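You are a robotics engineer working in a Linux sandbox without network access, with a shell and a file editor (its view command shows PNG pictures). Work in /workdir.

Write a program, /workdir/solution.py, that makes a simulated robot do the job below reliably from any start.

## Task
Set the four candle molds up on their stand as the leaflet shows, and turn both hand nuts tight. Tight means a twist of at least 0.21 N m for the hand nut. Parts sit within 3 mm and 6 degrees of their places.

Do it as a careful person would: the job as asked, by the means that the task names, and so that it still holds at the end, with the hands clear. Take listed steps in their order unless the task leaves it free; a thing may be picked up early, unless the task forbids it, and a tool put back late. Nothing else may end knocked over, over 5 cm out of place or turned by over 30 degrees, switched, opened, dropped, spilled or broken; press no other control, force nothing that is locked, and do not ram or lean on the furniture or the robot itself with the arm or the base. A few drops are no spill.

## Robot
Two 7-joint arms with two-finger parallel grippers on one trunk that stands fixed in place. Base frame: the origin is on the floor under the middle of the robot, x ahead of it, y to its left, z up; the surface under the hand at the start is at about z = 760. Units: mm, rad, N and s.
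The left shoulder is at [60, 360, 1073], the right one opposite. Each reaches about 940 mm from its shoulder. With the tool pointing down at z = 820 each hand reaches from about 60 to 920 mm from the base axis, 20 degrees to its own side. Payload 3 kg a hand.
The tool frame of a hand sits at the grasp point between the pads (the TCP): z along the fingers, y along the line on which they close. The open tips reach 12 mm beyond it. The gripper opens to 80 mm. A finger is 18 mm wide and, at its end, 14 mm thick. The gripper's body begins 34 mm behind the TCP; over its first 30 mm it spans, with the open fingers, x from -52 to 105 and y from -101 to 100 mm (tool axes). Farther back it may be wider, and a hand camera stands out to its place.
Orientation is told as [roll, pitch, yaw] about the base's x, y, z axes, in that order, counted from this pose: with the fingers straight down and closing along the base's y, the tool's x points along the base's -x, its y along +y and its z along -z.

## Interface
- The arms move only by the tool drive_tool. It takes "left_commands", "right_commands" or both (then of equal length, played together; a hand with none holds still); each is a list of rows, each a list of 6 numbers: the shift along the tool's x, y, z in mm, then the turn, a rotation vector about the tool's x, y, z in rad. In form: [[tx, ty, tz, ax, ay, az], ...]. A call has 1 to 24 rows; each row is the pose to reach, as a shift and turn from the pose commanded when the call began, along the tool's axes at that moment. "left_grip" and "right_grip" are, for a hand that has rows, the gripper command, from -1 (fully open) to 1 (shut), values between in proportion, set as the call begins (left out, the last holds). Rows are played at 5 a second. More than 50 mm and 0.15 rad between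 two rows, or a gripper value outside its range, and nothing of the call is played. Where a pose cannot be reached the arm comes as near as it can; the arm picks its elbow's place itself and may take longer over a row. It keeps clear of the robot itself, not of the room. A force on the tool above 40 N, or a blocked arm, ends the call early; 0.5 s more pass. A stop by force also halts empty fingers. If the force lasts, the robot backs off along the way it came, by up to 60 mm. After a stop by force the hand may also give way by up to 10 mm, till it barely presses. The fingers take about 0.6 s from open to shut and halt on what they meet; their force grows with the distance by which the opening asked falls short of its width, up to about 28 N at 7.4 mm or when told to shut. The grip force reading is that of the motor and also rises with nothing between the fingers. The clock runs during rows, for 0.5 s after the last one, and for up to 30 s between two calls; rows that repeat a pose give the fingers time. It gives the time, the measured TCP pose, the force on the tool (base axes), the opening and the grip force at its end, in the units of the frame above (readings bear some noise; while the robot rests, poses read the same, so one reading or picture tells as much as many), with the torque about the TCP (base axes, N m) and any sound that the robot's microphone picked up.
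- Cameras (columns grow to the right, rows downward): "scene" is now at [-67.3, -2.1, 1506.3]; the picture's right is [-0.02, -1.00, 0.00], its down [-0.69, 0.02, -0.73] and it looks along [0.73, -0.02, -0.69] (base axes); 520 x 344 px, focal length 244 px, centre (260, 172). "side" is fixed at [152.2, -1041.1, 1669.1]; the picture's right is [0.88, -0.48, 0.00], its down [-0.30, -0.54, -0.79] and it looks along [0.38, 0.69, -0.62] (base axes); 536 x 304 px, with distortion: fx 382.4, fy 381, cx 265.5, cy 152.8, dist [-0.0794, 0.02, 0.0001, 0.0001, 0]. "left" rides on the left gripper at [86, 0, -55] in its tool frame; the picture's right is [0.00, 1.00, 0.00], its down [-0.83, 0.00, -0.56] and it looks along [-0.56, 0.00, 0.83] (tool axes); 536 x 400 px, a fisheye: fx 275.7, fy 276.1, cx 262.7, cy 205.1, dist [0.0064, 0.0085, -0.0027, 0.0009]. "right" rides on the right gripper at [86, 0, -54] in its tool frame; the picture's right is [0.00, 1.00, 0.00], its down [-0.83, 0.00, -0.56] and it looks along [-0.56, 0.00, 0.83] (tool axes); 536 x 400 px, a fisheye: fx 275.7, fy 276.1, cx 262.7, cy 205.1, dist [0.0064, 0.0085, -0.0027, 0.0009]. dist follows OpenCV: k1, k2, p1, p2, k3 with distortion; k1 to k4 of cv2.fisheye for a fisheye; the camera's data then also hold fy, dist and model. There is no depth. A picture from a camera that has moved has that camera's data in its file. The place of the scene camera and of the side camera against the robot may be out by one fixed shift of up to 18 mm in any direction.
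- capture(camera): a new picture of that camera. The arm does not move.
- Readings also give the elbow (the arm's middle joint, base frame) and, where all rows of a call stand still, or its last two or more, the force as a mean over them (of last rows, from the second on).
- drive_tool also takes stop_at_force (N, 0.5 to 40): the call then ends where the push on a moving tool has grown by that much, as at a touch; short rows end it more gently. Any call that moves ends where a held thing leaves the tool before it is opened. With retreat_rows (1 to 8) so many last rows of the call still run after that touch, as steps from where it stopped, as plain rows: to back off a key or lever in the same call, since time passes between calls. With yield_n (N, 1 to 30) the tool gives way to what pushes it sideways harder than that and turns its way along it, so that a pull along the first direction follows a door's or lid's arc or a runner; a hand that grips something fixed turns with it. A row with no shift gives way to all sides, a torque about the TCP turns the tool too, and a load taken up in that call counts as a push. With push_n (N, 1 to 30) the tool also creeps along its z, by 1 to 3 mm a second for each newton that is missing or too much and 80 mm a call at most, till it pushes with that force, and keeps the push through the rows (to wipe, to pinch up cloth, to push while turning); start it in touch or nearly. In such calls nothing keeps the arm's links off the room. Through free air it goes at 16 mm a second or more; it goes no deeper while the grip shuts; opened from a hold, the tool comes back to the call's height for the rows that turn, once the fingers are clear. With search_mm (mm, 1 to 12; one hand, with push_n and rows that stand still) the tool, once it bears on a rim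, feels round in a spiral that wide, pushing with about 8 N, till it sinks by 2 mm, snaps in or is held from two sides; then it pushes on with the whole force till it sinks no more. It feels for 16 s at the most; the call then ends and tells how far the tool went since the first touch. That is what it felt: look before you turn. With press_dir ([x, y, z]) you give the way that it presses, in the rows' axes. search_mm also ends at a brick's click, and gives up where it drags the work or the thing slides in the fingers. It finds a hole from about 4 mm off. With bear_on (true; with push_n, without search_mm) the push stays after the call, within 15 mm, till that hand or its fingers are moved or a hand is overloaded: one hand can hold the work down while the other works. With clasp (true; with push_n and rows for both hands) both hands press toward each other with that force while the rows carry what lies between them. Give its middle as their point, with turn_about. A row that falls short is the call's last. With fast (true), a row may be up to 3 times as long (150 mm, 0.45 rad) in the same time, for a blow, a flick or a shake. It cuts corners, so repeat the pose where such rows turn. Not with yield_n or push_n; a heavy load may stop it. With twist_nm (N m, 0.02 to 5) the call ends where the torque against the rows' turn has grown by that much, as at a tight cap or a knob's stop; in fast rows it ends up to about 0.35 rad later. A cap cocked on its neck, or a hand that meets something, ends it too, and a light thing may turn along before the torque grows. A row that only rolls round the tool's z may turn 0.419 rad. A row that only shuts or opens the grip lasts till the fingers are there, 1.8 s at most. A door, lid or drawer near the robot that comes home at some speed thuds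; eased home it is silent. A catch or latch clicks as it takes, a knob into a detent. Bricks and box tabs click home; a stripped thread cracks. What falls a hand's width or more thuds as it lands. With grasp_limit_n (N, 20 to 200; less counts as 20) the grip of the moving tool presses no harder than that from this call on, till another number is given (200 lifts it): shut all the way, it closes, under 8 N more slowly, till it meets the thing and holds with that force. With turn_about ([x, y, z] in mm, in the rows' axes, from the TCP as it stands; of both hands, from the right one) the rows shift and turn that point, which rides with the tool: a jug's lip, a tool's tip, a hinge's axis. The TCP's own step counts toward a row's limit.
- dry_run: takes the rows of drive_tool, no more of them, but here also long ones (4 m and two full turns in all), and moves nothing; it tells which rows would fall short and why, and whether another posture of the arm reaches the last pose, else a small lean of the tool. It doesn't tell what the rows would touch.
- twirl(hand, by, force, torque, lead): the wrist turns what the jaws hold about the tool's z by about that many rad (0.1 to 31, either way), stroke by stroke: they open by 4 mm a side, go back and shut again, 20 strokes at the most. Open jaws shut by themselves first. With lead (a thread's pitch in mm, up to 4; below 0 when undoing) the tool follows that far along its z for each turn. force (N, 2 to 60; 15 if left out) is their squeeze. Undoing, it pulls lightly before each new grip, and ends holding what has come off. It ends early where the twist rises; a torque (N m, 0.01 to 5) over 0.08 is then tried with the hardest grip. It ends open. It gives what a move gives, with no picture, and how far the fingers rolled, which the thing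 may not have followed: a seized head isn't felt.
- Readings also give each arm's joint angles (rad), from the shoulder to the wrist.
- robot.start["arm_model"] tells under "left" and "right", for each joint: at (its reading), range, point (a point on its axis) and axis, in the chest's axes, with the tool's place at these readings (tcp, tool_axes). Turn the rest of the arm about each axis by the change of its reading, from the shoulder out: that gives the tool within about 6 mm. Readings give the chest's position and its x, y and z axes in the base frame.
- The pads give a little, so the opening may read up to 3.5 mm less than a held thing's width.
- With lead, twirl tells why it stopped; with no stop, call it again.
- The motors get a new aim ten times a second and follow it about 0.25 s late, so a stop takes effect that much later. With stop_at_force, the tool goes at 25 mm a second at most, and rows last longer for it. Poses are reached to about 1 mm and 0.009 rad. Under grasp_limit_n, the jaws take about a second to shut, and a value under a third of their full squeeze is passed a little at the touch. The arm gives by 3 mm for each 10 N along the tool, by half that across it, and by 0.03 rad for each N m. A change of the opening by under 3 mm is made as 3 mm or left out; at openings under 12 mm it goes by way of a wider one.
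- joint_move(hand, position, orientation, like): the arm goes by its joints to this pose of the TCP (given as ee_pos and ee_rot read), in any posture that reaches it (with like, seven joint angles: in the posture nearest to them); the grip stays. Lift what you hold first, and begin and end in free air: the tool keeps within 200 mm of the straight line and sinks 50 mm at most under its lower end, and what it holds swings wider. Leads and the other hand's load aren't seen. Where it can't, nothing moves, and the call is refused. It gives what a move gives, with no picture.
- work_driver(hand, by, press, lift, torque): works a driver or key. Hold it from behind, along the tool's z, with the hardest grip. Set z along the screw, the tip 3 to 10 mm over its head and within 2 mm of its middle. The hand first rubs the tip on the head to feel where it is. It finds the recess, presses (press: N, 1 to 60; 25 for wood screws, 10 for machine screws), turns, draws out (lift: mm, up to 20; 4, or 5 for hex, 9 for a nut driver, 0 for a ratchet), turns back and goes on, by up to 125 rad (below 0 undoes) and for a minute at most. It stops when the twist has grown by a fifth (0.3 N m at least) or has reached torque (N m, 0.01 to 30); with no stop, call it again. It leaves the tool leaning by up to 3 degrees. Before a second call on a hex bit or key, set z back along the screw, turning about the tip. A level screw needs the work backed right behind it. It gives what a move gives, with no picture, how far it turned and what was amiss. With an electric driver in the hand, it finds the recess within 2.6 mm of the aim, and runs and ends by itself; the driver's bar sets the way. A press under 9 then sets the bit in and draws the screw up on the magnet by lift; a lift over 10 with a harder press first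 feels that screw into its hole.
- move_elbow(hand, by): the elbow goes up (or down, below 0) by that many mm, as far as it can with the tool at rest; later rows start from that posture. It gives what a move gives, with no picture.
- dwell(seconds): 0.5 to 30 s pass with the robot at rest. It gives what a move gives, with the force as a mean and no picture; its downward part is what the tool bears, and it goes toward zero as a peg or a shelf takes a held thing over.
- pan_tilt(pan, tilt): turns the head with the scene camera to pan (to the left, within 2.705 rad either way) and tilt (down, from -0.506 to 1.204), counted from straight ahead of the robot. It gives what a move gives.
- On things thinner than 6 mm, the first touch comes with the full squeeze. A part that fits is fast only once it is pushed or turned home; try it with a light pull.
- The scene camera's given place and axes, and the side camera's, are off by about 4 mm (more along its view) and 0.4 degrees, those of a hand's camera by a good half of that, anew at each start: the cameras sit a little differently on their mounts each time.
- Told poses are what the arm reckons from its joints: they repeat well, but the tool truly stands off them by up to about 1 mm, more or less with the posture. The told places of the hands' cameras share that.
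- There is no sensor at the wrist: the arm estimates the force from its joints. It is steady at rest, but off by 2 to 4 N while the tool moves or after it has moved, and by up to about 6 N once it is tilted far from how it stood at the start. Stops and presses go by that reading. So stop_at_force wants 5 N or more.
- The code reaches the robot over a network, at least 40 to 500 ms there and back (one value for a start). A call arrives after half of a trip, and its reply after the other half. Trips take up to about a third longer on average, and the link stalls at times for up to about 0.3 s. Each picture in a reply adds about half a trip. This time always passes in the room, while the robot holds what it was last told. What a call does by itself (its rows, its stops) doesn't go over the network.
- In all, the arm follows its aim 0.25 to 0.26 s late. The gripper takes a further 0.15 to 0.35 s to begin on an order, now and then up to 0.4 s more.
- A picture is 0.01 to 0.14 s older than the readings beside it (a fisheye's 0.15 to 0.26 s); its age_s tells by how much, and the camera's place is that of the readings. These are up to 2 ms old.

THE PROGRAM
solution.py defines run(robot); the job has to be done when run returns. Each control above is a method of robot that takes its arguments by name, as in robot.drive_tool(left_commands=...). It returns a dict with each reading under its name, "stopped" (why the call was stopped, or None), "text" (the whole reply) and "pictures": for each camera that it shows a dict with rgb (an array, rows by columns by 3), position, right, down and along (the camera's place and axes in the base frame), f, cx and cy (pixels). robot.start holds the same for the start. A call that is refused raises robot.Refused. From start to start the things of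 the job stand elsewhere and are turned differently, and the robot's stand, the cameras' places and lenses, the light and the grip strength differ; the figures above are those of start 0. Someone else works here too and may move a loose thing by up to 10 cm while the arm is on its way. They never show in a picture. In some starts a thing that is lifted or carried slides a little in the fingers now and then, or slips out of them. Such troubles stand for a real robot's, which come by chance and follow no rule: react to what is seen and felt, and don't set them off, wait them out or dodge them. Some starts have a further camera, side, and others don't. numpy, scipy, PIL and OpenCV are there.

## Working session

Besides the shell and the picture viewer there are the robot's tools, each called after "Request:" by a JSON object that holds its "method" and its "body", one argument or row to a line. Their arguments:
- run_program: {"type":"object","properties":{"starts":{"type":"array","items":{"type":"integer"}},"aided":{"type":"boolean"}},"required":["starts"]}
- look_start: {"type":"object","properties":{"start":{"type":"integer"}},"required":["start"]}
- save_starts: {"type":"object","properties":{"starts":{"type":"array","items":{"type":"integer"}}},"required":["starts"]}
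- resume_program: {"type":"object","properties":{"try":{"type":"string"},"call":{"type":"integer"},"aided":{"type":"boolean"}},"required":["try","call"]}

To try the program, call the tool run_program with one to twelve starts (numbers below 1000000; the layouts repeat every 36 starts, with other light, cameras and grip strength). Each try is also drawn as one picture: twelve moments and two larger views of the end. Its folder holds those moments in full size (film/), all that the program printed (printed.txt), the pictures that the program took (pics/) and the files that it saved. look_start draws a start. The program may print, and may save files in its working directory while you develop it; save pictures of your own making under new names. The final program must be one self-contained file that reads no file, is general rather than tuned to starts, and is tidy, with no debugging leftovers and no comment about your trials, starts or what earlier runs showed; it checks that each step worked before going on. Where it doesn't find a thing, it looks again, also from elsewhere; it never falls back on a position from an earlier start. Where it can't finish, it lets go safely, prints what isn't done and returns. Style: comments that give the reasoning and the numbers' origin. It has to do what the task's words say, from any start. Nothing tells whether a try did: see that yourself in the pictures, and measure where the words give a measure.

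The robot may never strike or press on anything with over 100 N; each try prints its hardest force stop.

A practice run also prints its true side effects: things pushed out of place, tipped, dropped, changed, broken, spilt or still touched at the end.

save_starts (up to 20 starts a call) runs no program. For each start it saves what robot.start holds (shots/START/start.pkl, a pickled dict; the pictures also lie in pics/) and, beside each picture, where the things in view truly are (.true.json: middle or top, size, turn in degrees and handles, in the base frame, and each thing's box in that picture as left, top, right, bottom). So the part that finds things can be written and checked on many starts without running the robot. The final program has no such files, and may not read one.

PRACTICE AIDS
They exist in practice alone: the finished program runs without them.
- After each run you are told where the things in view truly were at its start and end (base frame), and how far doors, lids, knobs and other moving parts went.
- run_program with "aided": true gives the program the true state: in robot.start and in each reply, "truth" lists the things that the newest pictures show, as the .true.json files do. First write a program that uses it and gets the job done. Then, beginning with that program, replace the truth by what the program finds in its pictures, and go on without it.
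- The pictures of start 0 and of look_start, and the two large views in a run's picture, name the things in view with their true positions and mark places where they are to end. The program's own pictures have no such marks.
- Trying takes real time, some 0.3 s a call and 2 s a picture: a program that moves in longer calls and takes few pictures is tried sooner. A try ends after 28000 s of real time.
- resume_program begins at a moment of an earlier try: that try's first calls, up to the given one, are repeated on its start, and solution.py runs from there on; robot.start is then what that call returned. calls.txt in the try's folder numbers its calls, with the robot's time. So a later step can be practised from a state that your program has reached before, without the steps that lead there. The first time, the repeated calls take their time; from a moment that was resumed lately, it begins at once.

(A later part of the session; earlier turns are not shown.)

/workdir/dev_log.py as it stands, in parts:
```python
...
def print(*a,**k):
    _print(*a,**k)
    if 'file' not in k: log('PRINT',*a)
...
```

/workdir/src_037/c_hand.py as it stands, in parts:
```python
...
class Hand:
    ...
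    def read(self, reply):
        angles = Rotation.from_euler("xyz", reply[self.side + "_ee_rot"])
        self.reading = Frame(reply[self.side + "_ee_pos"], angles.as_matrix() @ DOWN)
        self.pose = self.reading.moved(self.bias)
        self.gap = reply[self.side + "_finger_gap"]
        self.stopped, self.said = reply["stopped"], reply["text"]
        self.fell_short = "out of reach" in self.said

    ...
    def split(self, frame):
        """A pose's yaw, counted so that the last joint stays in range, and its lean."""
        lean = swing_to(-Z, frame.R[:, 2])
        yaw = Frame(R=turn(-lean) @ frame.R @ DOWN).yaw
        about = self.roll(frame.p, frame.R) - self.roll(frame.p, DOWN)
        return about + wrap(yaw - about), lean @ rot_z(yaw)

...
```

Request:
{"method": "run_program", "body": {
  "starts": [252,255,258,261,264,267,270,273,276,279,282,293],
  "aided": false
}}

```text
start 252: the program ran to its end; ended at 1060 s after 394 calls; force stops 0; side effects: none; picture: runs/037_start252/film.png
truly, at the start (base frame, mm): mold plug middle [741.0, 36.0, 784.0], turned -178.0 degrees; wick pin middle [860.0, -373.0, 837.0], turned -90.0 degrees; mold tube middle [853.0, 77.0, 812.0], turned 94.0 degrees; mold plug middle [878.0, 184.0, 784.0], turned 102.0 degrees; wick pin middle [858.0, -428.0, 837.0], turned -90.0 degrees; mold tube middle [738.0, 135.0, 812.0], turned -97.0 degrees; mold plug middle [683.0, 43.0, 784.0], turned -7.0 degrees; wick pin middle [812.0, -373.0, 837.0], turned -90.0 degrees; mold tube middle [795.0, 55.0, 812.0], turned -90.0 degrees; mold plug middle [632.0, 195.0, 784.0], turned 77.0 degrees; wick pin middle [811.0, -428.0, 837.0], turned -90.0 degrees; mold tube middle [719.0, 194.0,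 812.0], turned 86.0 degrees; clamp bar middle [670.0, -160.0, 789.0], turned -90.0 degrees; hand nut middle [615.0, -369.0, 780.0], turned -125.0 degrees; hand nut middle [689.0, -523.0, 780.0], turned 98.0 degrees; teal t-shirt middle [691.0, 489.0, 791.0], its own corners (two of the hem, then the upper outer ends) [[659.0, 478.0, 769.0], [685.0, 472.0, 761.0], [749.0, 403.0, 761.0], [664.0, 589.0, 762.0]], the middle of its top edge [734.0, 506.0, 762.0], 21% lying open
truly, at the end (base frame, mm): mold plug middle [799.0, -256.0, 804.0], turned 123.0 degrees; wick pin middle [796.0, -65.0, 857.0], turned -92.0 degrees; mold tube middle [796.0, -62.0, 846.0], turned -176.0 degrees; mold plug middle [796.0, -63.0, 804.0], turned 173.0 degrees; wick pin middle [798.0, -125.0, 857.0], turned -102.0 degrees; mold tube middle [798.0, -192.0, 846.0], turned 174.0 degrees; mold plug middle [798.0, -191.0, 804.0], turned 14.0 degrees; wick pin middle [798.0, -194.0, 857.0], turned -70.0 degrees; mold tube middle [797.0, -126.0, 846.0], turned -71.0 degrees; mold plug middle [797.0, -127.0, 804.0], turned -23.0 degrees; wick pin middle [799.0, -254.0, 857.0], turned -68.0 degrees; mold tube middle [800.0, -256.0, 846.0], turned 138.0 degrees; clamp bar middle [797.0, -159.0, 891.0], turned -90.0 degrees; hand nut middle [795.0, -20.0, 904.0], turned 63.0 degrees; hand nut middle [798.0, -300.0, 904.0], turned 99.0 degrees; teal t-shirt middle [691.0, 489.0, 791.0], its own corners (two of the hem, then the upper outer ends) [[659.0, 478.0, 769.0], [685.0, 472.0, 761.0], [749.0, 403.0, 761.0], [664.0, 589.0, 762.0]], the middle of its top edge [734.0, 506.0, 762.0], 21% lying open
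Done.

start 255: the program ran to its end; ended at 1086 s after 411 calls; force stops 0; side effects: none; picture: runs/037_start255/film.png
truly, at the start (base frame, mm): mold plug middle [720.0, 55.0, 784.0], turned -90.0 degrees; wick pin middle [860.0, -373.0, 837.0], turned -90.0 degrees; mold tube middle [871.0, 39.0, 812.0], turned -108.0 degrees; mold plug middle [720.0, 130.0, 784.0], turned -90.0 degrees; wick pin middle [858.0, -428.0, 837.0], turned -90.0 degrees; mold tube middle [859.0, 184.0, 812.0], turned -17.0 degrees; mold plug middle [666.0, 214.0, 781.0], turned 131.0 degrees; wick pin middle [812.0, -373.0, 837.0], turned -90.0 degrees; mold tube middle [777.0, 55.0, 812.0], turned -94.0 degrees; mold plug middle [564.0, 114.0, 780.0], turned -14.0 degrees; wick pin middle [811.0, -428.0, 837.0], turned -90.0 degrees; mold tube middle [779.0, 167.0, 812.0], turned 141.0 degrees; clamp bar middle [670.0, -160.0, 789.0], turned -90.0 degrees; hand nut middle [630.0, -375.0, 780.0], turned -90.0 degrees; hand nut middle [700.0, -445.0, 780.0], turned -90.0 degrees; teal t-shirt middle [691.0, 489.0, 791.0], its own corners (two of the hem, then the upper outer ends) [[659.0, 478.0, 769.0], [685.0, 471.0, 761.0], [749.0, 403.0, 761.0], [664.0, 589.0, 762.0]], the middle of its top edge [735.0, 506.0, 762.0], 21% lying open
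truly, at the end (base frame, mm): mold plug middle [797.0, -191.0, 804.0], turned -167.0 degrees; wick pin middle [797.0, -67.0, 857.0], turned -95.0 degrees; mold tube middle [797.0, -64.0, 846.0], turned -17.0 degrees; mold plug middle [797.0, -128.0, 804.0], turned -149.0 degrees; wick pin middle [797.0, -126.0, 857.0], turned -100.0 degrees; mold tube middle [800.0, -255.0, 846.0], turned 45.0 degrees; mold plug middle [797.0, -65.0, 804.0], turned 46.0 degrees; wick pin middle [797.0, -194.0, 857.0], turned -74.0 degrees; mold tube middle [797.0, -127.0, 846.0], turned -143.0 degrees; mold plug middle [799.0, -255.0, 804.0], turned 116.0 degrees; wick pin middle [799.0, -253.0, 857.0], turned -60.0 degrees; mold tube middle [798.0, -192.0, 846.0], turned 112.0 degrees; clamp bar middle [797.0, -160.0, 891.0], turned -89.0 degrees; hand nut middle [796.0, -20.0, 904.0], turned 63.0 degrees; hand nut middle [799.0, -300.0, 904.0], turned -82.0 degrees; teal t-shirt middle [691.0, 489.0, 791.0], its own corners (two of the hem, then the upper outer ends) [[659.0, 478.0, 769.0], [685.0, 471.0, 761.0], [749.0, 403.0, 761.0], [664.0, 589.0, 762.0]], the middle of its top edge [735.0, 506.0, 762.0], 21% lying open
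Done.

start 258: the program ran to its end; ended at 1235 s after 423 calls; force stops 0; side effects: none; picture: runs/037_start258/film.png
truly, at the start (base frame, mm): mold plug middle [724.0, 196.0, 784.0], turned 113.0 degrees; wick pin middle [860.0, -373.0, 837.0], turned -90.0 degrees; mold tube middle [848.0, 199.0, 812.0], turned 18.0 degrees; mold plug middle [728.0, 76.0, 784.0], turned 141.0 degrees; wick pin middle [858.0, -428.0, 837.0], turned -90.0 degrees; mold tube middle [851.0, 139.0, 812.0], turned -10.0 degrees; mold plug middle [580.0, -35.0, 784.0], turned -112.0 degrees; wick pin middle [812.0, -373.0, 837.0], turned -90.0 degrees; mold tube middle [827.0, 63.0, 812.0], turned -149.0 degrees; mold plug middle [621.0, 95.0, 784.0], turned -22.0 degrees; wick pin middle [811.0, -428.0, 837.0], turned -90.0 degrees; mold tube middle [795.0, 130.0, 812.0], turned -90.0 degrees; clamp bar middle [670.0, -160.0, 789.0], turned -90.0 degrees; hand nut middle [740.0, -357.0, 780.0], turned -47.0 degrees; hand nut middle [650.0, -542.0, 775.0], turned 174.0 degrees; teal t-shirt middle [691.0, 489.0, 791.0], its own corners (two of the hem, then the upper outer ends) [[659.0, 478.0, 769.0], [685.0, 471.0, 761.0], [749.0, 403.0, 761.0], [664.0, 589.0, 762.0]], the middle of its top edge [735.0, 506.0, 762.0], 21% lying open
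truly, at the end (base frame, mm): mold plug middle [798.0, -63.0, 804.0], turned 154.0 degrees; wick pin middle [798.0, -65.0, 857.0], turned -88.0 degrees; mold tube middle [801.0, -255.0, 846.0], turned -71.0 degrees; mold plug middle [800.0, -256.0, 804.0], turned 92.0 degrees; wick pin middle [799.0, -129.0, 857.0], turned -97.0 degrees; mold tube middle [799.0, -63.0, 846.0], turned 140.0 degrees; mold plug middle [799.0, -191.0, 804.0], turned -132.0 degrees; wick pin middle [800.0, -193.0, 857.0], turned -66.0 degrees; mold tube middle [799.0, -191.0, 846.0], turned -129.0 degrees; mold plug middle [798.0, -127.0, 804.0], turned -43.0 degrees; wick pin middle [801.0, -253.0, 857.0], turned -58.0 degrees; mold tube middle [798.0, -127.0, 846.0], turned -101.0 degrees; clamp bar middle [799.0, -159.0, 891.0], turned -90.0 degrees; hand nut middle [799.0, -300.0, 904.0], turned -39.0 degrees; hand nut middle [797.0, -20.0, 904.0], turned 62.0 degrees; teal t-shirt middle [691.0, 489.0, 791.0], its own corners (two of the hem, then the upper outer ends) [[659.0, 478.0, 769.0], [685.0, 471.0, 761.0], [749.0, 403.0, 761.0], [664.0, 589.0, 762.0]], the middle of its top edge [735.0, 506.0, 762.0], 21% lying open
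truly, parts that move: top right desk drawer slides from 0 (shut) to 297 (open) mm: 0 at the start, 0 to 0 on the way, 0 at the end
Done.

start 261: the program ran to its end; ended at 1131 s after 433 calls; force stops 0; side effects: none; picture: runs/037_start261/film.png
truly, at the start (base frame, mm): mold plug middle [720.0, 105.0, 784.0], turned -90.0 degrees; wick pin middle [860.0, -323.0, 837.0], turned -90.0 degrees; mold tube middle [865.0, 105.0, 812.0], turned -90.0 degrees; mold plug middle [720.0, 180.0, 784.0], turned -90.0 degrees; wick pin middle [858.0, -378.0, 837.0], turned -90.0 degrees; mold tube middle [863.0, 223.0, 812.0], turned -143.0 degrees; mold plug middle [665.0, 151.0, 784.0], turned 93.0 degrees; wick pin middle [812.0, -323.0, 837.0], turned -90.0 degrees; mold tube middle [795.0, 105.0, 812.0], turned -90.0 degrees; mold plug middle [597.0, 201.0, 784.0], turned 28.0 degrees; wick pin middle [811.0, -378.0, 837.0], turned -90.0 degrees; mold tube middle [780.0, 168.0, 812.0], turned 57.0 degrees; clamp bar middle [670.0, -110.0, 789.0], turned -90.0 degrees; hand nut middle [581.0, -150.0, 780.0], turned 11.0 degrees; hand nut middle [700.0, -395.0, 780.0], turned -90.0 degrees; blue project board middle [740.0, -110.0, 780.0], turned -90.0 degrees
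truly, at the end (base frame, mm): mold plug middle [800.0, -77.0, 804.0], turned -131.0 degrees; wick pin middle [800.0, -16.0, 857.0], turned -60.0 degrees; mold tube middle [796.0, -207.0, 846.0], turned 118.0 degrees; mold plug middle [800.0, -14.0, 804.0], turned -60.0 degrees; wick pin middle [798.0, -78.0, 857.0], turned -60.0 degrees; mold tube middle [799.0, -14.0, 846.0], turned 157.0 degrees; mold plug middle [797.0, -207.0, 805.0], turned -59.0 degrees; wick pin middle [798.0, -143.0, 857.0], turned -65.0 degrees; mold tube middle [801.0, -141.0, 846.0], turned -80.0 degrees; mold plug middle [800.0, -142.0, 804.0], turned -67.0 degrees; wick pin middle [794.0, -207.0, 857.0], turned -78.0 degrees; mold tube middle [800.0, -78.0, 846.0], turned 166.0 degrees; clamp bar middle [801.0, -109.0, 891.0], turned -90.0 degrees; hand nut middle [799.0, -250.0, 905.0], turned -116.0 degrees; hand nut middle [800.0, 30.0, 904.0], turned 164.0 degrees; teal t-shirt middle [691.0, 539.0, 791.0], its own corners (two of the hem, then the upper outer ends) [[659.0, 528.0, 769.0], [685.0, 521.0, 761.0], [749.0, 453.0, 761.0], [664.0, 639.0, 762.0]], the middle of its top edge [735.0, 556.0, 762.0], 21% lying open
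Looking again: a plug is not where it was seen
Done.

start 264: the program ran to its end; ended at 1345 s after 442 calls; force stops 0; side effects: none; picture: runs/037_start264/film.png
truly, at the start (base frame, mm): mold plug middle [720.0, 55.0, 784.0], turned -90.0 degrees; wick pin middle [860.0, -373.0, 837.0], turned -90.0 degrees; mold tube middle [861.0, 71.0, 812.0], turned -55.0 degrees; mold plug middle [795.0, 117.0, 784.0], turned 117.0 degrees; wick pin middle [858.0, -428.0, 837.0], turned -90.0 degrees; mold tube middle [824.0, 200.0, 812.0], turned -105.0 degrees; mold plug middle [597.0, -36.0, 784.0], turned 96.0 degrees; wick pin middle [812.0, -373.0, 837.0], turned -90.0 degrees; mold tube middle [860.0, 135.0, 812.0], turned -108.0 degrees; mold plug middle [628.0, 186.0, 784.0], turned -144.0 degrees; wick pin middle [811.0, -428.0, 837.0], turned -90.0 degrees; mold tube middle [760.0, 193.0, 812.0], turned -88.0 degrees; clamp bar middle [670.0, -160.0, 789.0], turned -90.0 degrees; hand nut middle [604.0, -246.0, 780.0], turned -81.0 degrees; hand nut middle [556.0, -146.0, 775.0], turned -86.0 degrees
truly, at the end (base frame, mm): mold plug middle [798.0, -256.0, 804.0], turned 151.0 degrees; wick pin middle [795.0, -65.0, 857.0], turned -92.0 degrees; mold tube middle [796.0, -63.0, 846.0], turned 46.0 degrees; mold plug middle [795.0, -63.0, 804.0], turned 124.0 degrees; wick pin middle [796.0, -125.0, 857.0], turned -97.0 degrees; mold tube middle [798.0, -191.0, 846.0], turned -54.0 degrees; mold plug middle [797.0, -191.0, 804.0], turned 137.0 degrees; wick pin middle [798.0, -189.0, 857.0], turned -66.0 degrees; mold tube middle [799.0, -256.0, 846.0], turned 172.0 degrees; mold plug middle [796.0, -127.0, 804.0],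 turned 107.0 degrees; wick pin middle [798.0, -254.0, 857.0], turned -59.0 degrees; mold tube middle [796.0, -127.0, 846.0], turned -117.0 degrees; clamp bar middle [796.0, -160.0, 891.0], turned -89.0 degrees; hand nut middle [799.0, -300.0, 904.0], turned -82.0 degrees; hand nut middle [793.0, -20.0, 904.0], turned 154.0 degrees; teal t-shirt middle [691.0, 489.0, 791.0], its own corners (two of the hem, then the upper outer ends) [[659.0, 478.0, 769.0], [685.0, 471.0, 761.0], [749.0, 403.0, 761.0], [664.0, 589.0, 762.0]], the middle of its top edge [735.0, 506.0, 762.0], 21% lying open
Done.

start 267: the program ran to its end; ended at 1186 s after 426 calls; force stops 0; side effects: none; picture: runs/037_start267/film.png
truly, at the start (base frame, mm): mold plug middle [720.0, 55.0, 784.0], turned -90.0 degrees; wick pin middle [860.0, -373.0, 837.0], turned -90.0 degrees; mold tube middle [853.0, 45.0, 812.0], turned 8.0 degrees; mold plug middle [829.0, 201.0, 784.0], turned -83.0 degrees; wick pin middle [858.0, -428.0, 837.0], turned -90.0 degrees; mold tube middle [865.0, 130.0, 812.0], turned -90.0 degrees; mold plug middle [638.0, 124.0, 784.0], turned -119.0 degrees; wick pin middle [812.0, -373.0, 837.0], turned -90.0 degrees; mold tube middle [730.0, 146.0, 812.0], turned -110.0 degrees; mold plug middle [578.0, 179.0, 784.0], turned 91.0 degrees; wick pin middle [811.0, -428.0, 837.0], turned -90.0 degrees; mold tube middle [796.0, 103.0, 812.0], turned -12.0 degrees; clamp bar middle [670.0, -160.0, 789.0], turned -90.0 degrees; hand nut middle [597.0, -317.0, 780.0], turned -38.0 degrees; hand nut middle [697.0, -486.0, 780.0], turned -5.0 degrees; teal t-shirt middle [691.0, 489.0, 791.0], its own corners (two of the hem, then the upper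 outer ends) [[659.0, 478.0, 769.0], [685.0, 472.0, 761.0], [749.0, 403.0, 761.0], [664.0, 589.0, 762.0]], the middle of its top edge [734.0, 506.0, 762.0], 21% lying open
truly, at the end (base frame, mm): mold plug middle [799.0, -127.0, 804.0], turned -109.0 degrees; wick pin middle [798.0, -65.0, 857.0], turned -101.0 degrees; mold tube middle [799.0, -64.0, 846.0], turned 116.0 degrees; mold plug middle [800.0, -63.0, 804.0], turned 5.0 degrees; wick pin middle [797.0, -127.0, 857.0], turned -104.0 degrees; mold tube middle [800.0, -191.0, 846.0], turned 51.0 degrees; mold plug middle [800.0, -191.0, 804.0], turned -138.0 degrees; wick pin middle [799.0, -193.0, 857.0], turned -78.0 degrees; mold tube middle [799.0, -128.0, 846.0], turned -169.0 degrees; mold plug middle [800.0, -255.0, 804.0], turned -108.0 degrees; wick pin middle [800.0, -253.0, 857.0], turned -59.0 degrees; mold tube middle [800.0, -256.0, 846.0], turned -101.0 degrees; clamp bar middle [798.0, -159.0, 891.0], turned -90.0 degrees; hand nut middle [798.0, -20.0, 904.0], turned 108.0 degrees; hand nut middle [800.0, -300.0, 904.0], turned 0.0 degrees; teal t-shirt middle [691.0, 489.0, 791.0], its own corners (two of the hem, then the upper outer ends) [[659.0, 478.0, 769.0], [685.0, 472.0, 761.0], [749.0, 403.0, 761.0], [664.0, 589.0, 762.0]], the middle of its top edge [734.0, 506.0, 762.0], 21% lying open
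Looking again: a plug is not where it was seen
Done.

start 270: the program ran to its end; ended at 1234 s after 479 calls; force stops 0; side effects: none; picture: runs/037_start270/film.png
truly, at the start (base frame, mm): mold plug middle [860.0, 99.0, 784.0], turned -178.0 degrees; wick pin middle [860.0, -373.0, 837.0], turned -90.0 degrees; mold tube middle [825.0, 195.0, 812.0], turned -130.0 degrees; mold plug middle [720.0, 130.0, 784.0], turned -90.0 degrees; wick pin middle [858.0, -428.0, 837.0], turned -90.0 degrees; mold tube middle [741.0, 194.0, 812.0], turned 8.0 degrees; mold plug middle [564.0, 72.0, 780.0], turned 3.0 degrees; wick pin middle [812.0, -373.0, 837.0], turned -90.0 degrees; mold tube middle [819.0, 38.0, 812.0], turned 155.0 degrees; mold plug middle [567.0, 182.0, 781.0], turned 161.0 degrees; wick pin middle [811.0, -428.0, 837.0], turned -90.0 degrees; mold tube middle [795.0, 130.0, 812.0], turned -90.0 degrees; clamp bar middle [670.0, -160.0, 789.0], turned -90.0 degrees; hand nut middle [627.0, -355.0, 780.0], turned 100.0 degrees; hand nut middle [663.0, -515.0, 780.0], turned 68.0 degrees; blue project board middle [740.0, -160.0, 780.0], turned -90.0 degrees
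truly, at the end (base frame, mm): mold plug middle [797.0, -64.0, 804.0], turned -84.0 degrees; wick pin middle [799.0, -65.0, 857.0], turned -95.0 degrees; mold tube middle [798.0, -127.0, 846.0], turned -52.0 degrees; mold plug middle [797.0, -127.0, 804.0], turned 177.0 degrees; wick pin middle [798.0, -129.0, 857.0], turned -107.0 degrees; mold tube middle [799.0, -192.0, 846.0], turned -32.0 degrees; mold plug middle [798.0, -191.0, 804.0], turned -117.0 degrees; wick pin middle [801.0, -191.0, 857.0], turned -70.0 degrees; mold tube middle [797.0, -64.0, 846.0], turned 111.0 degrees; mold plug middle [799.0, -256.0, 804.0], turned -40.0 degrees; wick pin middle [798.0, -254.0, 857.0], turned -61.0 degrees; mold tube middle [799.0, -256.0, 846.0], turned 41.0 degrees; clamp bar middle [797.0, -159.0, 891.0], turned -89.0 degrees; hand nut middle [795.0, -20.0, 904.0], turned -69.0 degrees; hand nut middle [799.0, -300.0, 904.0], turned 53.0 degrees; teal t-shirt middle [691.0, 489.0, 791.0], its own corners (two of the hem, then the upper outer ends) [[659.0, 478.0, 769.0], [685.0, 471.0, 761.0], [749.0, 403.0, 761.0], [664.0, 589.0, 762.0]], the middle of its top edge [735.0, 506.0, 762.0], 21% lying open
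truly, parts that move: top right desk drawer slides from 0 (shut) to 297 (open) mm: 0 at the start, 0 to 0 on the way, 0 at the end
Looking again: the left arm did not get to its goal: stopped in row 24 (left hand): the held thing left the tool; the commanded pose is now the measured one
Done.

start 273: the program ran to its end; ended at 1361 s after 537 calls; force stops 0; side effects: none; picture: runs/037_start273/film.png
truly, at the start (base frame, mm): mold plug middle [698.0, 67.0, 784.0], turned 51.0 degrees; wick pin middle [860.0, -373.0, 837.0], turned -90.0 degrees; mold tube middle [865.0, 55.0, 812.0], turned -90.0 degrees; mold plug middle [720.0, 130.0, 784.0], turned -90.0 degrees; wick pin middle [858.0, -428.0, 837.0], turned -90.0 degrees; mold tube middle [870.0, 175.0, 812.0], turned -1.0 degrees; mold plug middle [609.0, 60.0, 784.0], turned -23.0 degrees; wick pin middle [812.0, -373.0, 837.0], turned -90.0 degrees; mold tube middle [769.0, 39.0, 812.0], turned 7.0 degrees; mold plug middle [732.0, 214.0, 781.0], turned -166.0 degrees; wick pin middle [811.0, -428.0, 837.0], turned -90.0 degrees; mold tube middle [804.0, 174.0, 812.0], turned -37.0 degrees; clamp bar middle [670.0, -160.0, 789.0], turned -90.0 degrees; hand nut middle [672.0, -387.0, 780.0], turned -118.0 degrees; hand nut middle [642.0, -498.0, 780.0], turned 126.0 degrees; teal t-shirt middle [691.0, 489.0, 791.0], its own corners (two of the hem, then the upper outer ends) [[659.0, 478.0, 769.0], [685.0, 471.0, 761.0], [749.0, 403.0, 761.0], [664.0, 589.0, 762.0]], the middle of its top edge [735.0, 506.0, 762.0], 21% lying open
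truly, at the end (base frame, mm): mold plug middle [796.0, -128.0, 804.0], turned 100.0 degrees; wick pin middle [797.0, -65.0, 857.0], turned -86.0 degrees; mold tube middle [797.0, -192.0, 846.0], turned -19.0 degrees; mold plug middle [799.0, -256.0, 804.0], turned -130.0 degrees; wick pin middle [795.0, -130.0, 857.0], turned -110.0 degrees; mold tube middle [798.0, -256.0, 846.0], turned -168.0 degrees; mold plug middle [798.0, -192.0, 804.0], turned -44.0 degrees; wick pin middle [799.0, -190.0, 857.0], turned -75.0 degrees; mold tube middle [795.0, -65.0, 846.0], turned 3.0 degrees; mold plug middle [795.0, -65.0, 804.0], turned 118.0 degrees; wick pin middle [800.0, -254.0, 857.0], turned -55.0 degrees; mold tube middle [796.0, -129.0, 846.0], turned -26.0 degrees; clamp bar middle [797.0, -161.0, 891.0], turned -89.0 degrees; hand nut middle [798.0, -300.0, 904.0], turned -128.0 degrees; hand nut middle [794.0, -20.0, 904.0], turned -28.0 degrees; teal t-shirt middle [691.0, 489.0, 791.0], its own corners (two of the hem, then the upper outer ends) [[659.0, 478.0, 769.0], [685.0, 471.0, 761.0], [749.0, 403.0, 761.0], [664.0, 589.0, 762.0]], the middle of its top edge [735.0, 506.0, 762.0], 21% lying open
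Looking again: a plug is not where it was seen
Looking again: the tube is not in the fingers (opening 2.1)
Done.

start 276: the program ran to its end; ended at 1312 s after 514 calls; force stops 0; side effects: none; picture: runs/037_start276/film.png
truly, at the start (base frame, mm): mold plug middle [720.0, 55.0, 784.0], turned -90.0 degrees; wick pin middle [860.0, -373.0, 837.0], turned -90.0 degrees; mold tube middle [867.0, 126.0, 812.0], turned -74.0 degrees; mold plug middle [717.0, 200.0, 784.0], turned -105.0 degrees; wick pin middle [858.0, -428.0, 837.0], turned -90.0 degrees; mold tube middle [785.0, 195.0, 812.0], turned -92.0 degrees; mold plug middle [576.0, -1.0, 784.0], turned -157.0 degrees; wick pin middle [812.0, -373.0, 837.0], turned -90.0 degrees; mold tube middle [793.0, 43.0, 812.0], turned -18.0 degrees; mold plug middle [646.0, 43.0, 784.0], turned -131.0 degrees; wick pin middle [811.0, -428.0, 837.0], turned -90.0 degrees; mold tube middle [878.0, 48.0, 812.0], turned -82.0 degrees; clamp bar middle [670.0, -160.0, 789.0], turned -90.0 degrees; hand nut middle [633.0, -425.0, 780.0], turned 71.0 degrees; hand nut middle [626.0, -507.0, 780.0], turned -157.0 degrees; teal t-shirt middle [691.0, 489.0, 791.0], its own corners (two of the hem, then the upper outer ends) [[659.0, 478.0, 769.0], [685.0, 471.0, 761.0], [749.0, 403.0, 761.0], [664.0, 589.0, 762.0]], the middle of its top edge [735.0, 506.0, 762.0], 21% lying open
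truly, at the end (base frame, mm): mold plug middle [799.0, -255.0, 804.0], turned -150.0 degrees; wick pin middle [798.0, -64.0, 857.0], turned -76.0 degrees; mold tube middle [798.0, -191.0, 846.0], turned 7.0 degrees; mold plug middle [796.0, -62.0, 804.0], turned -65.0 degrees; wick pin middle [800.0, -128.0, 857.0], turned -102.0 degrees; mold tube middle [798.0, -127.0, 846.0], turned -92.0 degrees; mold plug middle [798.0, -191.0, 804.0], turned -171.0 degrees; wick pin middle [800.0, -191.0, 857.0], turned -69.0 degrees; mold tube middle [800.0, -255.0, 846.0], turned 93.0 degrees; mold plug middle [797.0, -127.0, 804.0], turned -138.0 degrees; wick pin middle [800.0, -253.0, 857.0], turned -60.0 degrees; mold tube middle [797.0, -62.0, 846.0], turned 79.0 degrees; clamp bar middle [798.0, -159.0, 891.0], turned -89.0 degrees; hand nut middle [795.0, -20.0, 904.0], turned -171.0 degrees; hand nut middle [799.0, -299.0, 904.0], turned -175.0 degrees; teal t-shirt middle [691.0, 489.0, 791.0], its own corners (two of the hem, then the upper outer ends) [[659.0, 478.0, 769.0], [685.0, 471.0, 761.0], [749.0, 403.0, 761.0], [664.0, 589.0, 762.0]], the middle of its top edge [735.0, 506.0, 762.0], 21% lying open
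truly, parts that move: top right desk drawer slides from 0 (shut) to 297 (open) mm: 0 at the start, 0 to 0 on the way, 0 at the end
Looking again: the right arm did not get to its goal: stopped in row 4 (right hand): the held thing left the tool; the commanded pose is now the measured one
Looking again: the nut is not in the fingers (opening 0.0)
Looking again: the right arm did not get to its goal: stopped in row 20 (right hand): the held thing left the tool; the commanded pose is now the measured one
Done.

start 279: the program ran to its end; ended at 1026 s after 372 calls; force stops 0; side effects: none; picture: runs/037_start279/film.png
truly, at the start (base frame, mm): mold plug middle [725.0, 73.0, 784.0], turned 179.0 degrees; wick pin middle [860.0, -373.0, 837.0], turned -90.0 degrees; mold tube middle [814.0, 111.0, 812.0], turned -171.0 degrees; mold plug middle [877.0, 204.0, 784.0], turned -69.0 degrees; wick pin middle [858.0, -428.0, 837.0], turned -90.0 degrees; mold tube middle [852.0, 46.0, 812.0], turned 147.0 degrees; mold plug middle [576.0, 54.0, 784.0], turned 88.0 degrees; wick pin middle [812.0, -373.0, 837.0], turned -90.0 degrees; mold tube middle [795.0, 55.0, 812.0], turned -90.0 degrees; mold plug middle [626.0, 176.0, 784.0], turned -2.0 degrees; wick pin middle [811.0, -428.0, 837.0], turned -90.0 degrees; mold tube middle [772.0, 186.0, 812.0], turned 92.0 degrees; clamp bar middle [670.0, -160.0, 789.0], turned -90.0 degrees; hand nut middle [646.0, -360.0, 780.0], turned -167.0 degrees; hand nut middle [667.0, -514.0, 780.0], turned 22.0 degrees; blue project board middle [740.0, -160.0, 780.0], turned -90.0 degrees
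truly, at the end (base frame, mm): mold plug middle [800.0, -256.0, 804.0], turned 100.0 degrees; wick pin middle [799.0, -67.0, 857.0], turned -102.0 degrees; mold tube middle [800.0, -256.0, 846.0], turned 89.0 degrees; mold plug middle [799.0, -64.0, 804.0], turned -18.0 degrees; wick pin middle [800.0, -129.0, 857.0], turned -98.0 degrees; mold tube middle [799.0, -65.0, 846.0], turned 177.0 degrees; mold plug middle [800.0, -192.0, 804.0], turned 70.0 degrees; wick pin middle [801.0, -194.0, 857.0], turned -69.0 degrees; mold tube middle [801.0, -127.0, 846.0], turned -130.0 degrees; mold plug middle [800.0, -127.0, 804.0], turned -92.0 degrees; wick pin middle [802.0, -258.0, 857.0], turned -68.0 degrees; mold tube middle [800.0, -191.0, 846.0], turned 73.0 degrees; clamp bar middle [800.0, -160.0, 891.0], turned -90.0 degrees; hand nut middle [798.0, -20.0, 904.0], turned 18.0 degrees; hand nut middle [800.0, -300.0, 904.0], turned 5.0 degrees; teal t-shirt middle [691.0, 489.0, 791.0], its own corners (two of the hem, then the upper outer ends) [[659.0, 478.0, 769.0], [685.0, 471.0, 761.0], [749.0, 403.0, 761.0], [664.0, 589.0, 762.0]], the middle of its top edge [735.0, 506.0, 762.0], 21% lying open
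truly, parts that move: top right desk drawer slides from 0 (shut) to 297 (open) mm: 0 at the start, 0 to 0 on the way, 0 at the end
Done.

start 282: the program ran to its end; ended at 1114 s after 395 calls; force stops 0; side effects: none; picture: runs/037_start282/film.png
truly, at the start (base frame, mm): mold plug middle [740.0, 91.0, 784.0], turned 101.0 degrees; wick pin middle [860.0, -373.0, 837.0], turned -90.0 degrees; mold tube middle [850.0, 72.0, 812.0], turned 123.0 degrees; mold plug middle [734.0, 156.0, 784.0], turned 97.0 degrees; wick pin middle [858.0, -428.0, 837.0], turned -90.0 degrees; mold tube middle [865.0, 130.0, 812.0], turned -90.0 degrees; mold plug middle [599.0, 203.0, 784.0], turned -43.0 degrees; wick pin middle [812.0, -373.0, 837.0], turned -90.0 degrees; mold tube middle [812.0, 130.0, 812.0], turned 177.0 degrees; mold plug middle [663.0, 165.0, 784.0], turned 173.0 degrees; wick pin middle [811.0, -428.0, 837.0], turned -90.0 degrees; mold tube middle [832.0, 182.0, 812.0], turned 11.0 degrees; clamp bar middle [670.0, -160.0, 789.0], turned -90.0 degrees; hand nut middle [667.0, -386.0, 780.0], turned -90.0 degrees; hand nut middle [706.0, -511.0, 780.0], turned 42.0 degrees; blue project board middle [740.0, -160.0, 780.0], turned -90.0 degrees
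truly, at the end (base frame, mm): mold plug middle [800.0, -192.0, 804.0], turned 1.0 degrees; wick pin middle [799.0, -66.0, 857.0], turned -91.0 degrees; mold tube middle [799.0, -63.0, 846.0], turned -145.0 degrees; mold plug middle [798.0, -63.0, 804.0], turned 99.0 degrees; wick pin middle [798.0, -129.0, 857.0], turned -99.0 degrees; mold tube middle [799.0, -255.0, 846.0], turned -60.0 degrees; mold plug middle [798.0, -127.0, 804.0], turned 135.0 degrees; wick pin middle [800.0, -194.0, 857.0], turned -66.0 degrees; mold tube middle [800.0, -192.0, 846.0], turned 147.0 degrees; mold plug middle [800.0, -255.0, 804.0], turned 14.0 degrees; wick pin middle [801.0, -253.0, 857.0], turned -61.0 degrees; mold tube middle [799.0, -127.0, 846.0], turned 91.0 degrees; clamp bar middle [798.0, -160.0, 891.0], turned -90.0 degrees; hand nut middle [797.0, -20.0, 904.0], turned 64.0 degrees; hand nut middle [799.0, -300.0, 904.0], turned 54.0 degrees; teal t-shirt middle [691.0, 489.0, 791.0], its own corners (two of the hem, then the upper outer ends) [[659.0, 478.0, 769.0], [685.0, 471.0, 761.0], [749.0, 403.0, 761.0], [664.0, 589.0, 762.0]], the middle of its top edge [735.0, 506.0, 762.0], 21% lying open
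Done.

start 293: the program ran to its end; ended at 1264 s after 446 calls; force stops 0; side effects: none; picture: runs/037_start293/film.png
truly, at the start (base frame, mm): mold plug middle [708.0, 72.0, 784.0], turned 178.0 degrees; wick pin middle [860.0, -373.0, 837.0], turned -90.0 degrees; mold tube middle [865.0, 55.0, 812.0], turned -90.0 degrees; mold plug middle [800.0, 115.0, 784.0], turned 90.0 degrees; wick pin middle [858.0, -428.0, 837.0], turned -90.0 degrees; mold tube middle [862.0, 194.0, 812.0], turned -174.0 degrees; mold plug middle [620.0, 38.0, 784.0], turned 34.0 degrees; wick pin middle [812.0, -373.0, 837.0], turned -90.0 degrees; mold tube middle [702.0, 147.0, 812.0], turned 120.0 degrees; mold plug middle [566.0, 179.0, 781.0], turned 74.0 degrees; wick pin middle [811.0, -428.0, 837.0], turned -90.0 degrees; mold tube middle [803.0, 190.0, 812.0], turned -145.0 degrees; clamp bar middle [670.0, -160.0, 789.0], turned -90.0 degrees; hand nut middle [740.0, -385.0, 780.0], turned -90.0 degrees; hand nut middle [650.0, -509.0, 780.0], turned -86.0 degrees; blue project board middle [740.0, -160.0, 780.0], turned -90.0 degrees
truly, at the end (base frame, mm): mold plug middle [799.0, -129.0, 804.0], turned 170.0 degrees; wick pin middle [798.0, -66.0, 857.0], turned -81.0 degrees; mold tube middle [798.0, -64.0, 846.0], turned 160.0 degrees; mold plug middle [798.0, -64.0, 804.0], turned 130.0 degrees; wick pin middle [799.0, -131.0, 857.0], turned -100.0 degrees; mold tube middle [800.0, -192.0, 846.0], turned -104.0 degrees; mold plug middle [799.0, -192.0, 804.0], turned 4.0 degrees; wick pin middle [800.0, -194.0, 857.0], turned -74.0 degrees; mold tube middle [798.0, -257.0, 846.0], turned -150.0 degrees; mold plug middle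 [799.0, -256.0, 804.0], turned -145.0 degrees; wick pin middle [799.0, -254.0, 857.0], turned -53.0 degrees; mold tube middle [800.0, -129.0, 846.0], turned -158.0 degrees; clamp bar middle [799.0, -159.0, 891.0], turned -90.0 degrees; hand nut middle [799.0, -300.0, 904.0], turned -81.0 degrees; hand nut middle [797.0, -20.0, 904.0], turned 108.0 degrees; teal t-shirt middle [691.0, 489.0, 791.0], its own corners (two of the hem, then the upper outer ends) [[659.0, 478.0, 769.0], [685.0, 471.0, 761.0], [749.0, 403.0, 761.0], [664.0, 589.0, 762.0]], the middle of its top edge [735.0, 506.0, 762.0], 21% lying open
truly, parts that move: top right desk drawer slides from 0 (shut) to 297 (open) mm: 0 at the start, 0 to 0 on the way, 0 at the end
Looking again: the left arm did not get to its goal: stopped in row 22 (left hand): the held thing left the tool; the commanded pose is now the measured one
Done.
```

```bash
cd /workdir && md5sum solution.py final_037.py && cat > t45.py <<'E'
import numpy as np
# end truth as reported: plugs, pins, tubes, bar, nuts (x, y)
D={
252:([799,-256,796,-63,798,-191,797,-127],[796,-65,798,-125,798,-194,799,-254],[796,-62,798,-192,797,-126,800,-256],[797,-159],[795,-20,798,-300]),
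255:([797,-191,797,-128,797,-65,799,-255],[797,-67,797,-126,797,-194,799,-253],[797,-64,800,-255,797,-127,798,-192],[797,-160],[796,-20,799,-300]),
258:([798,-63,800,-256,799,-191,798,-127],[798,-65,799,-129,800,-193,801,-253],[801,-255,799,-63,799,-191,798,-127],[799,-159],[799,-300,797,-20]),
261:([800,-77,800,-14,797,-207,800,-142],[800,-16,798,-78,798,-143,794,-207],[796,-207,799,-14,801,-141,800,-78],[801,-109],[799,-250,800,30]),
264:([798,-256,795,-63,797,-191,796,-127],[795,-65,796,-125,798,-189,798,-254],[796,-63,798,-191,799,-256,796,-127],[796,-160],[799,-300,793,-20]),
267:([799,-127,800,-63,800,-191,800,-255],[798,-65,797,-127,799,-193,800,-253],[799,-64,800,-191,799,-128,800,-256],[798,-159],[798,-20,800,-300]),
270:([797,-64,797,-127,798,-191,799,-256],[799,-65,798,-129,801,-191,798,-254],[798,-127,799,-192,797,-64,799,-256],[797,-159],[795,-20,799,-300]),
273:([796,-128,799,-256,798,-192,795,-65],[797,-65,795,-130,799,-190,800,-254],[797,-192,798,-256,795,-65,796,-129],[797,-161],[798,-300,794,-20]),
276:([799,-255,796,-62,798,-191,797,-127],[798,-64,800,-128,800,-191,800,-253],[798,-191,798,-127,800,-255,797,-62],[798,-159],[795,-20,799,-299]),
279:([800,-256,799,-64,800,-192,800,-127],[799,-67,800,-129,801,-194,802,-258],[800,-256,799,-65,801,-127,800,-191],[800,-160],[798,-20,800,-300]),
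282:([800,-192,798,-63,798,-127,800,-255],[799,-66,798,-129,800,-194,801,-253],[799,-63,799,-255,800,-192,799,-127],[798,-160],[797,-20,799,-300]),
293:([799,-129,798,-64,799,-192,799,-256],[798,-66,799,-131,800,-194,799,-254],[798,-64,800,-192,798,-257,800,-129],[799,-159],[799,-300,797,-20])}
R=[-96,-32,32,96]
for s,d in D.items():
    P=[np.array(sorted(np.reshape(a,(-1,2)).tolist(),key=lambda p:p[1]),float) for a in d]
    A=np.vstack([P[0],P[2]]); t=np.array(R*2,float); c=A.mean(0); u=(A-c).T@t; u/=np.linalg.norm(u)
    line=lambda c,u:' '.join('%s %.1f'%(n,np.linalg.norm(p-(c+np.outer(y,u)),axis=1).max()) for n,p,y in zip(('plug','pin','tube','bar','nut'),P,(R,R,R,[0],[-140,140])))
    c2=P[4].mean(0); u2=P[4][1]-P[4][0]; u2/=np.linalg.norm(u2)
    print(s,line(c,u),'| by nuts:',line(c2,u2))
E
python3 t45.py; ls runs/037_start261; cat runs/037_start261/printed.txt; ls runs/037_start261/pics | wc -l
```

```text
ce0c57fab8ef5ddf3f223e5cf47631d7  solution.py
ce0c57fab8ef5ddf3f223e5cf47631d7  final_037.py
252 plug 1.0 pin 2.9 tube 1.1 bar 0.6 nut 2.3 | by nuts: plug 1.5 pin 3.5 tube 2.5 bar 1.1 nut 0.0
255 plug 1.4 pin 3.4 tube 1.2 bar 0.8 nut 0.6 | by nuts: plug 1.3 pin 3.0 tube 1.8 bar 0.5 nut 0.0
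258 plug 0.9 pin 2.3 tube 1.1 bar 0.1 nut 1.8 | by nuts: plug 1.3 pin 3.8 tube 2.5 bar 1.4 nut 0.0
261 plug 1.3 pin 4.0 tube 2.5 bar 2.1 nut 1.7 | by nuts: plug 2.4 pin 5.3 tube 3.3 bar 1.8 nut 0.0
264 plug 0.9 pin 2.3 tube 0.9 bar 1.2 nut 1.7 | by nuts: plug 1.5 pin 3.3 tube 2.3 bar 0.0 nut 0.0
267 plug 0.8 pin 2.5 tube 0.8 bar 1.7 nut 1.2 | by nuts: plug 2.0 pin 3.0 tube 1.3 bar 1.4 nut 0.0
270 plug 0.9 pin 2.7 tube 0.8 bar 1.2 nut 1.5 | by nuts: plug 1.4 pin 3.7 tube 1.8 bar 1.0 nut 0.0
273 plug 0.7 pin 2.9 tube 0.7 bar 0.7 nut 1.4 | by nuts: plug 1.6 pin 3.3 tube 1.1 bar 1.4 nut 0.0
276 plug 0.9 pin 2.9 tube 0.9 bar 0.3 nut 1.5 | by nuts: plug 1.6 pin 3.5 tube 2.0 bar 1.1 nut 0.5
279 plug 0.8 pin 3.3 tube 1.5 bar 0.3 nut 1.4 | by nuts: plug 1.6 pin 3.1 tube 2.4 bar 1.0 nut 0.0
282 plug 1.0 pin 2.8 tube 1.0 bar 1.4 nut 1.4 | by nuts: plug 1.8 pin 3.8 tube 2.0 bar 0.0 nut 0.0
293 plug 0.8 pin 2.6 tube 1.4 bar 1.4 nut 1.6 | by nuts: plug 1.6 pin 3.2 tube 2.4 bar 1.4 nut 0.0
calls.txt
film
film.png
pics
printed.txt
solution.py
Looking again: a plug is not where it was seen
Done.
274
```

View /workdir/runs/037_start261/film.png

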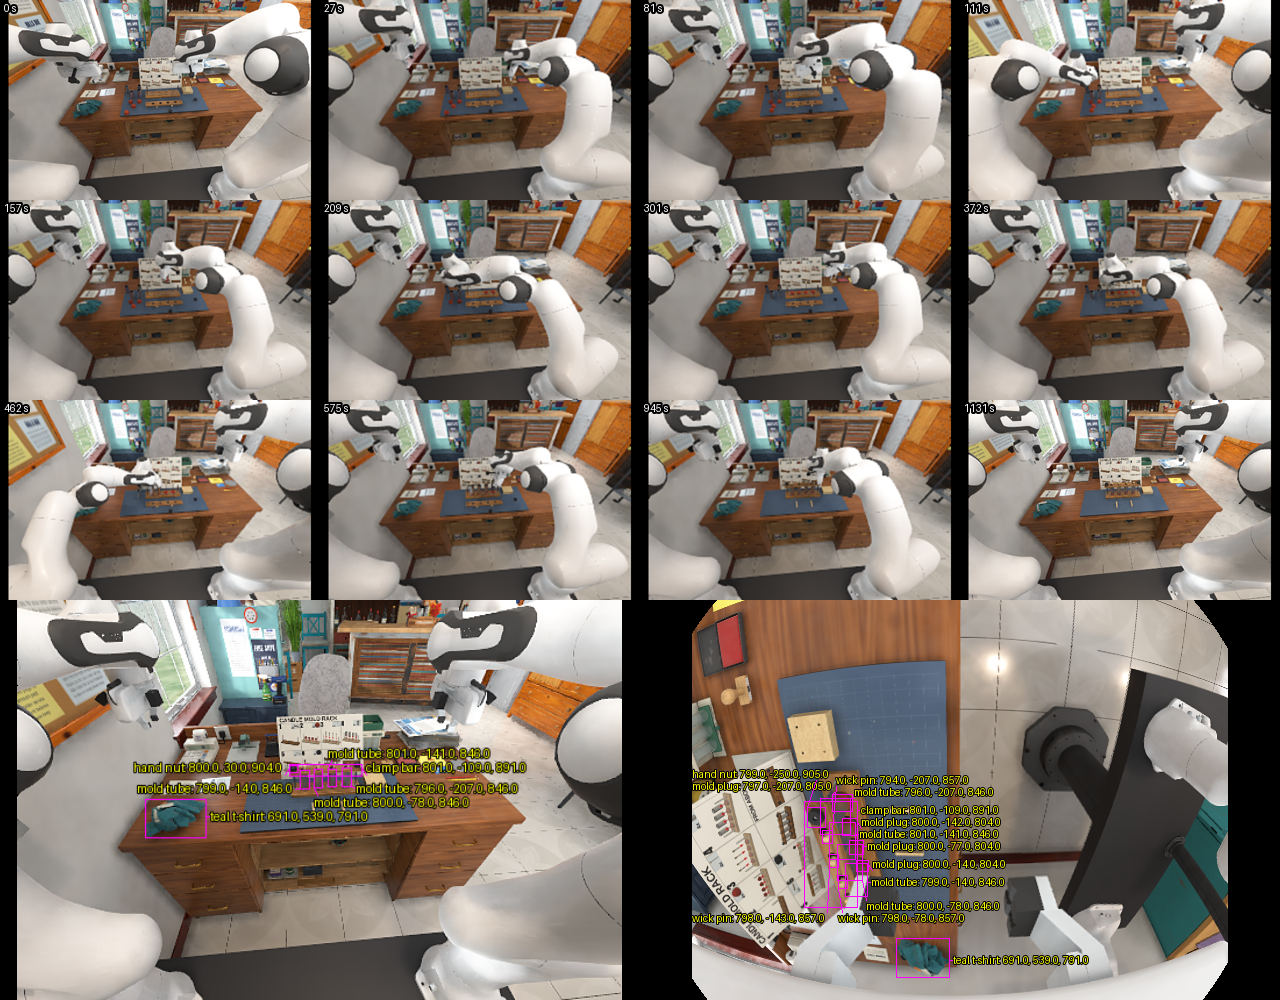

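```bash
cd /workdir && cat >> t45.py <<'E'
exec(open('t43.py').read().split('R=[')[0].replace('D={','D0={'))
D.update(D0); S={n:[] for n in ('plug','pin','tube','bar')}
for s,d in D.items():
    if s==261: continue
    P=[np.array(sorted(np.reshape(a,(-1,2)).tolist(),key=lambda p:p[1]),float) for a in d]
    c2=P[4].mean(0); u2=P[4][1]-P[4][0]; u2/=np.linalg.norm(u2)
    for n,p,y in zip(S,P,(R,R,R,[0])): S[n].append(p-(c2+np.outer(y,u2)))
for n in S: print(n,'mean',np.mean(S[n],0).round(2).tolist(),'std',np.std(S[n],0).round(2).tolist())
E
python3 t45.py | tail -4; sed -n 1,12p runs/037_start261/calls.txt | cut -c1-200; grep -n "grip\|stop_at" runs/037_start261/calls.txt | cut -c1-170 | sed -n 1,60p
```

```text
plug mean [[0.65, 0.24], [0.65, 0.43], [0.61, 0.36], [0.74, 0.16]] std [[0.65, 0.41], [0.59, 0.63], [0.46, 0.69], [0.56, 0.65]]
pin mean [[1.0, 1.93], [1.17, 0.17], [0.65, -0.12], [1.08, -1.71]] std [[1.18, 1.14], [1.19, 1.99], [1.2, 1.89], [1.04, 0.77]]
tube mean [[0.65, 0.24], [0.96, 0.25], [1.04, 0.31], [1.08, 0.24]] std [[1.0, 0.51], [0.5, 0.41], [0.84, 0.88], [0.57, 0.81]]
bar mean [[-0.07, 0.48]] std [[0.74, 0.73]]
1 1.2 s drive_tool
2 4.8 s drive_tool
3 5.9 s drive_tool
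4 7.5 s drive_tool
5 7.6 s capture
6 10.2 s drive_tool
7 11.8 s drive_tool
8 11.9 s capture
9 15.5 s drive_tool
10 15.6 s capture
11 19.2 s drive_tool
12 19.2 s capture
```

```bash
cd /workdir && cat rv.py | head -50; cat dbg.py | head -60; cat mk.py; ls runs/037_start261/pics | head -8
```

```text
# views and states of a run, for offline work
from dbg import *
import sys,time,glob,os,json
g=load(*sorted(os.path.basename(f) for f in glob.glob('/workdir/src/*.py'))); globals().update(g)
np.set_printoptions(precision=1,suppress=True,linewidth=200)
def back(o):
    if isinstance(o,tuple) and o and isinstance(o[0],str) and o[0]=='F': return Frame(o[1],o[2])
    if isinstance(o,tuple) and o and isinstance(o[0],str) and o[0]=='P': p=Part.__new__(Part); p.__dict__.update(back(o[1])); return p
    if isinstance(o,dict): return {k:back(v) for k,v in o.items()}
    if isinstance(o,(list,tuple)): return type(o)(back(v) for v in o)
    return o
class Run:
    def __init__(s,name):
        s.d=sorted(glob.glob('/workdir/runs/%s*'%name))[0]; st=pickle.load(open(s.d+'/state.pkl','rb')); s.states=st['states'] or {}
        fs=sorted((f for f in glob.glob(s.d+'/pics/*.png') if not os.path.basename(f).startswith('000')),key=lambda f:int(os.path.basename(f).split('_')[0]))
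        s.meta=st['views']; s.files=fs[-len(s.meta):] if len(fs)>=len(s.meta) else fs
        s.mounts={m['side']:Frame(*m['mount']) for m in s.meta}
    def views(s,a,b=None):
        out=[]
        for m,f in zip(s.meta,s.files):
            if a<=m['call']<=(b or a):
                p=json.load(open(f[:-4]+'.json')); p['rgb']=np.array(Image.open(f).convert('RGB'))
                v=View(p,Frame(*m['tool']),m['gap'],s.mounts[m['side']]); v.call=m['call']; v.side=m['side']; out.append(v)
        return out
    def scene(s,call):
        c=max(k for k in s.states if k<=call); sc=Scene(); sc.__dict__.update(back(s.states[c])['scene']); return sc
import pickle, numpy as np, cv2
from PIL import Image
def load(*names):
    g={}
    exec('\n'.join(open('/workdir/src/'+n).read() for n in names),g)
    return g
def draw(g,view,items,others=(),sc=4,pad=25,size=None):
    im=cv2.resize(np.clip(view.rgb,0,255).astype(np.uint8),None,fx=sc,fy=sc,interpolation=cv2.INTER_CUBIC)
    allp=[]
    for kind,fr in items:
        e=g['visible_edges'](view,kind,fr,others)
        if not len(e): continue
        off,sure,_=g['match_edges'](view,e,2)
        px=view.project(e[:,:3]); allp.append(px)
        for p,o,s in zip(px,off,sure):
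            c=(0,255,0) if abs(o)<1.2 and s>.15 else (255,0,255)
            cv2.circle(im,tuple(int(round(v)) for v in (p+.5)*sc-.5),1,c,-1)
    if allp and pad is not None:
        a=np.vstack(allp); lo=np.maximum(a.min(0)-pad,0); hi=a.max(0)+pad
        im=im[int(lo[1]*sc):int(hi[1]*sc),int(lo[0]*sc):int(hi[0]*sc)]
    return np.ascontiguousarray(im[::-1,::-1])
def sheet(ims,name,cols=4,cell=(390,390),labels=None):
    rows=(len(ims)+cols-1)//cols
    W=np.zeros((rows*cell[1],cols*cell[0],3),np.uint8)
    for k,im in enumerate(ims):
        s=min(cell[0]/im.shape[1],cell[1]/im.shape[0]); im=cv2.resize(im,(int(im.shape[1]*s),int(im.shape[0]*s)),interpolation=cv2.INTER_AREA if s<1 else cv2.INTER_CUBIC)
        y,x=k//cols*cell[1],k%cols*cell[0]; W[y:y+im.shape[0],x:x+im.shape[1]]=im
        if labels: cv2.putText(W,str(labels[k]),(x+3,y+14),0,0.45,(255,255,0),1)
    Image.fromarray(W).save(name)
# mk.py [final | DROPS | RUN CALL [STATECALL]]; env STOP=kind ends a dev run at that step
import sys,glob,pickle,os
s=''.join(open(f).read() for f in sorted(glob.glob('/workdir/src/*.py')))
if 'final' not in sys.argv:
    d=open('/workdir/dev_log.py').read().replace('STOP=None','STOP=%r'%os.environ.get('STOP'))
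    if len(sys.argv)==2: d=d.replace('DROPS=None','DROPS=%r'%[a.split('+') for a in sys.argv[1].split(',')])
    if len(sys.argv)>2:
        st=pickle.load(open(f'/workdir/runs/{sys.argv[1]}/state.pkl','rb'))['states']; c=int(sys.argv[2])
        d=d.replace('RESUME=None','RESUME=(%d,%r,%r)'%(c,pickle.dumps(st[int(sys.argv[-1])]),len(sys.argv)>3))
    s+=d
open('/workdir/solution.py','w').write(s); compile(s,'solution.py','exec')
000_left.json
000_left.png
000_right.json
000_right.png
000_scene.json
000_scene.png
000_side.json
000_side.png
```

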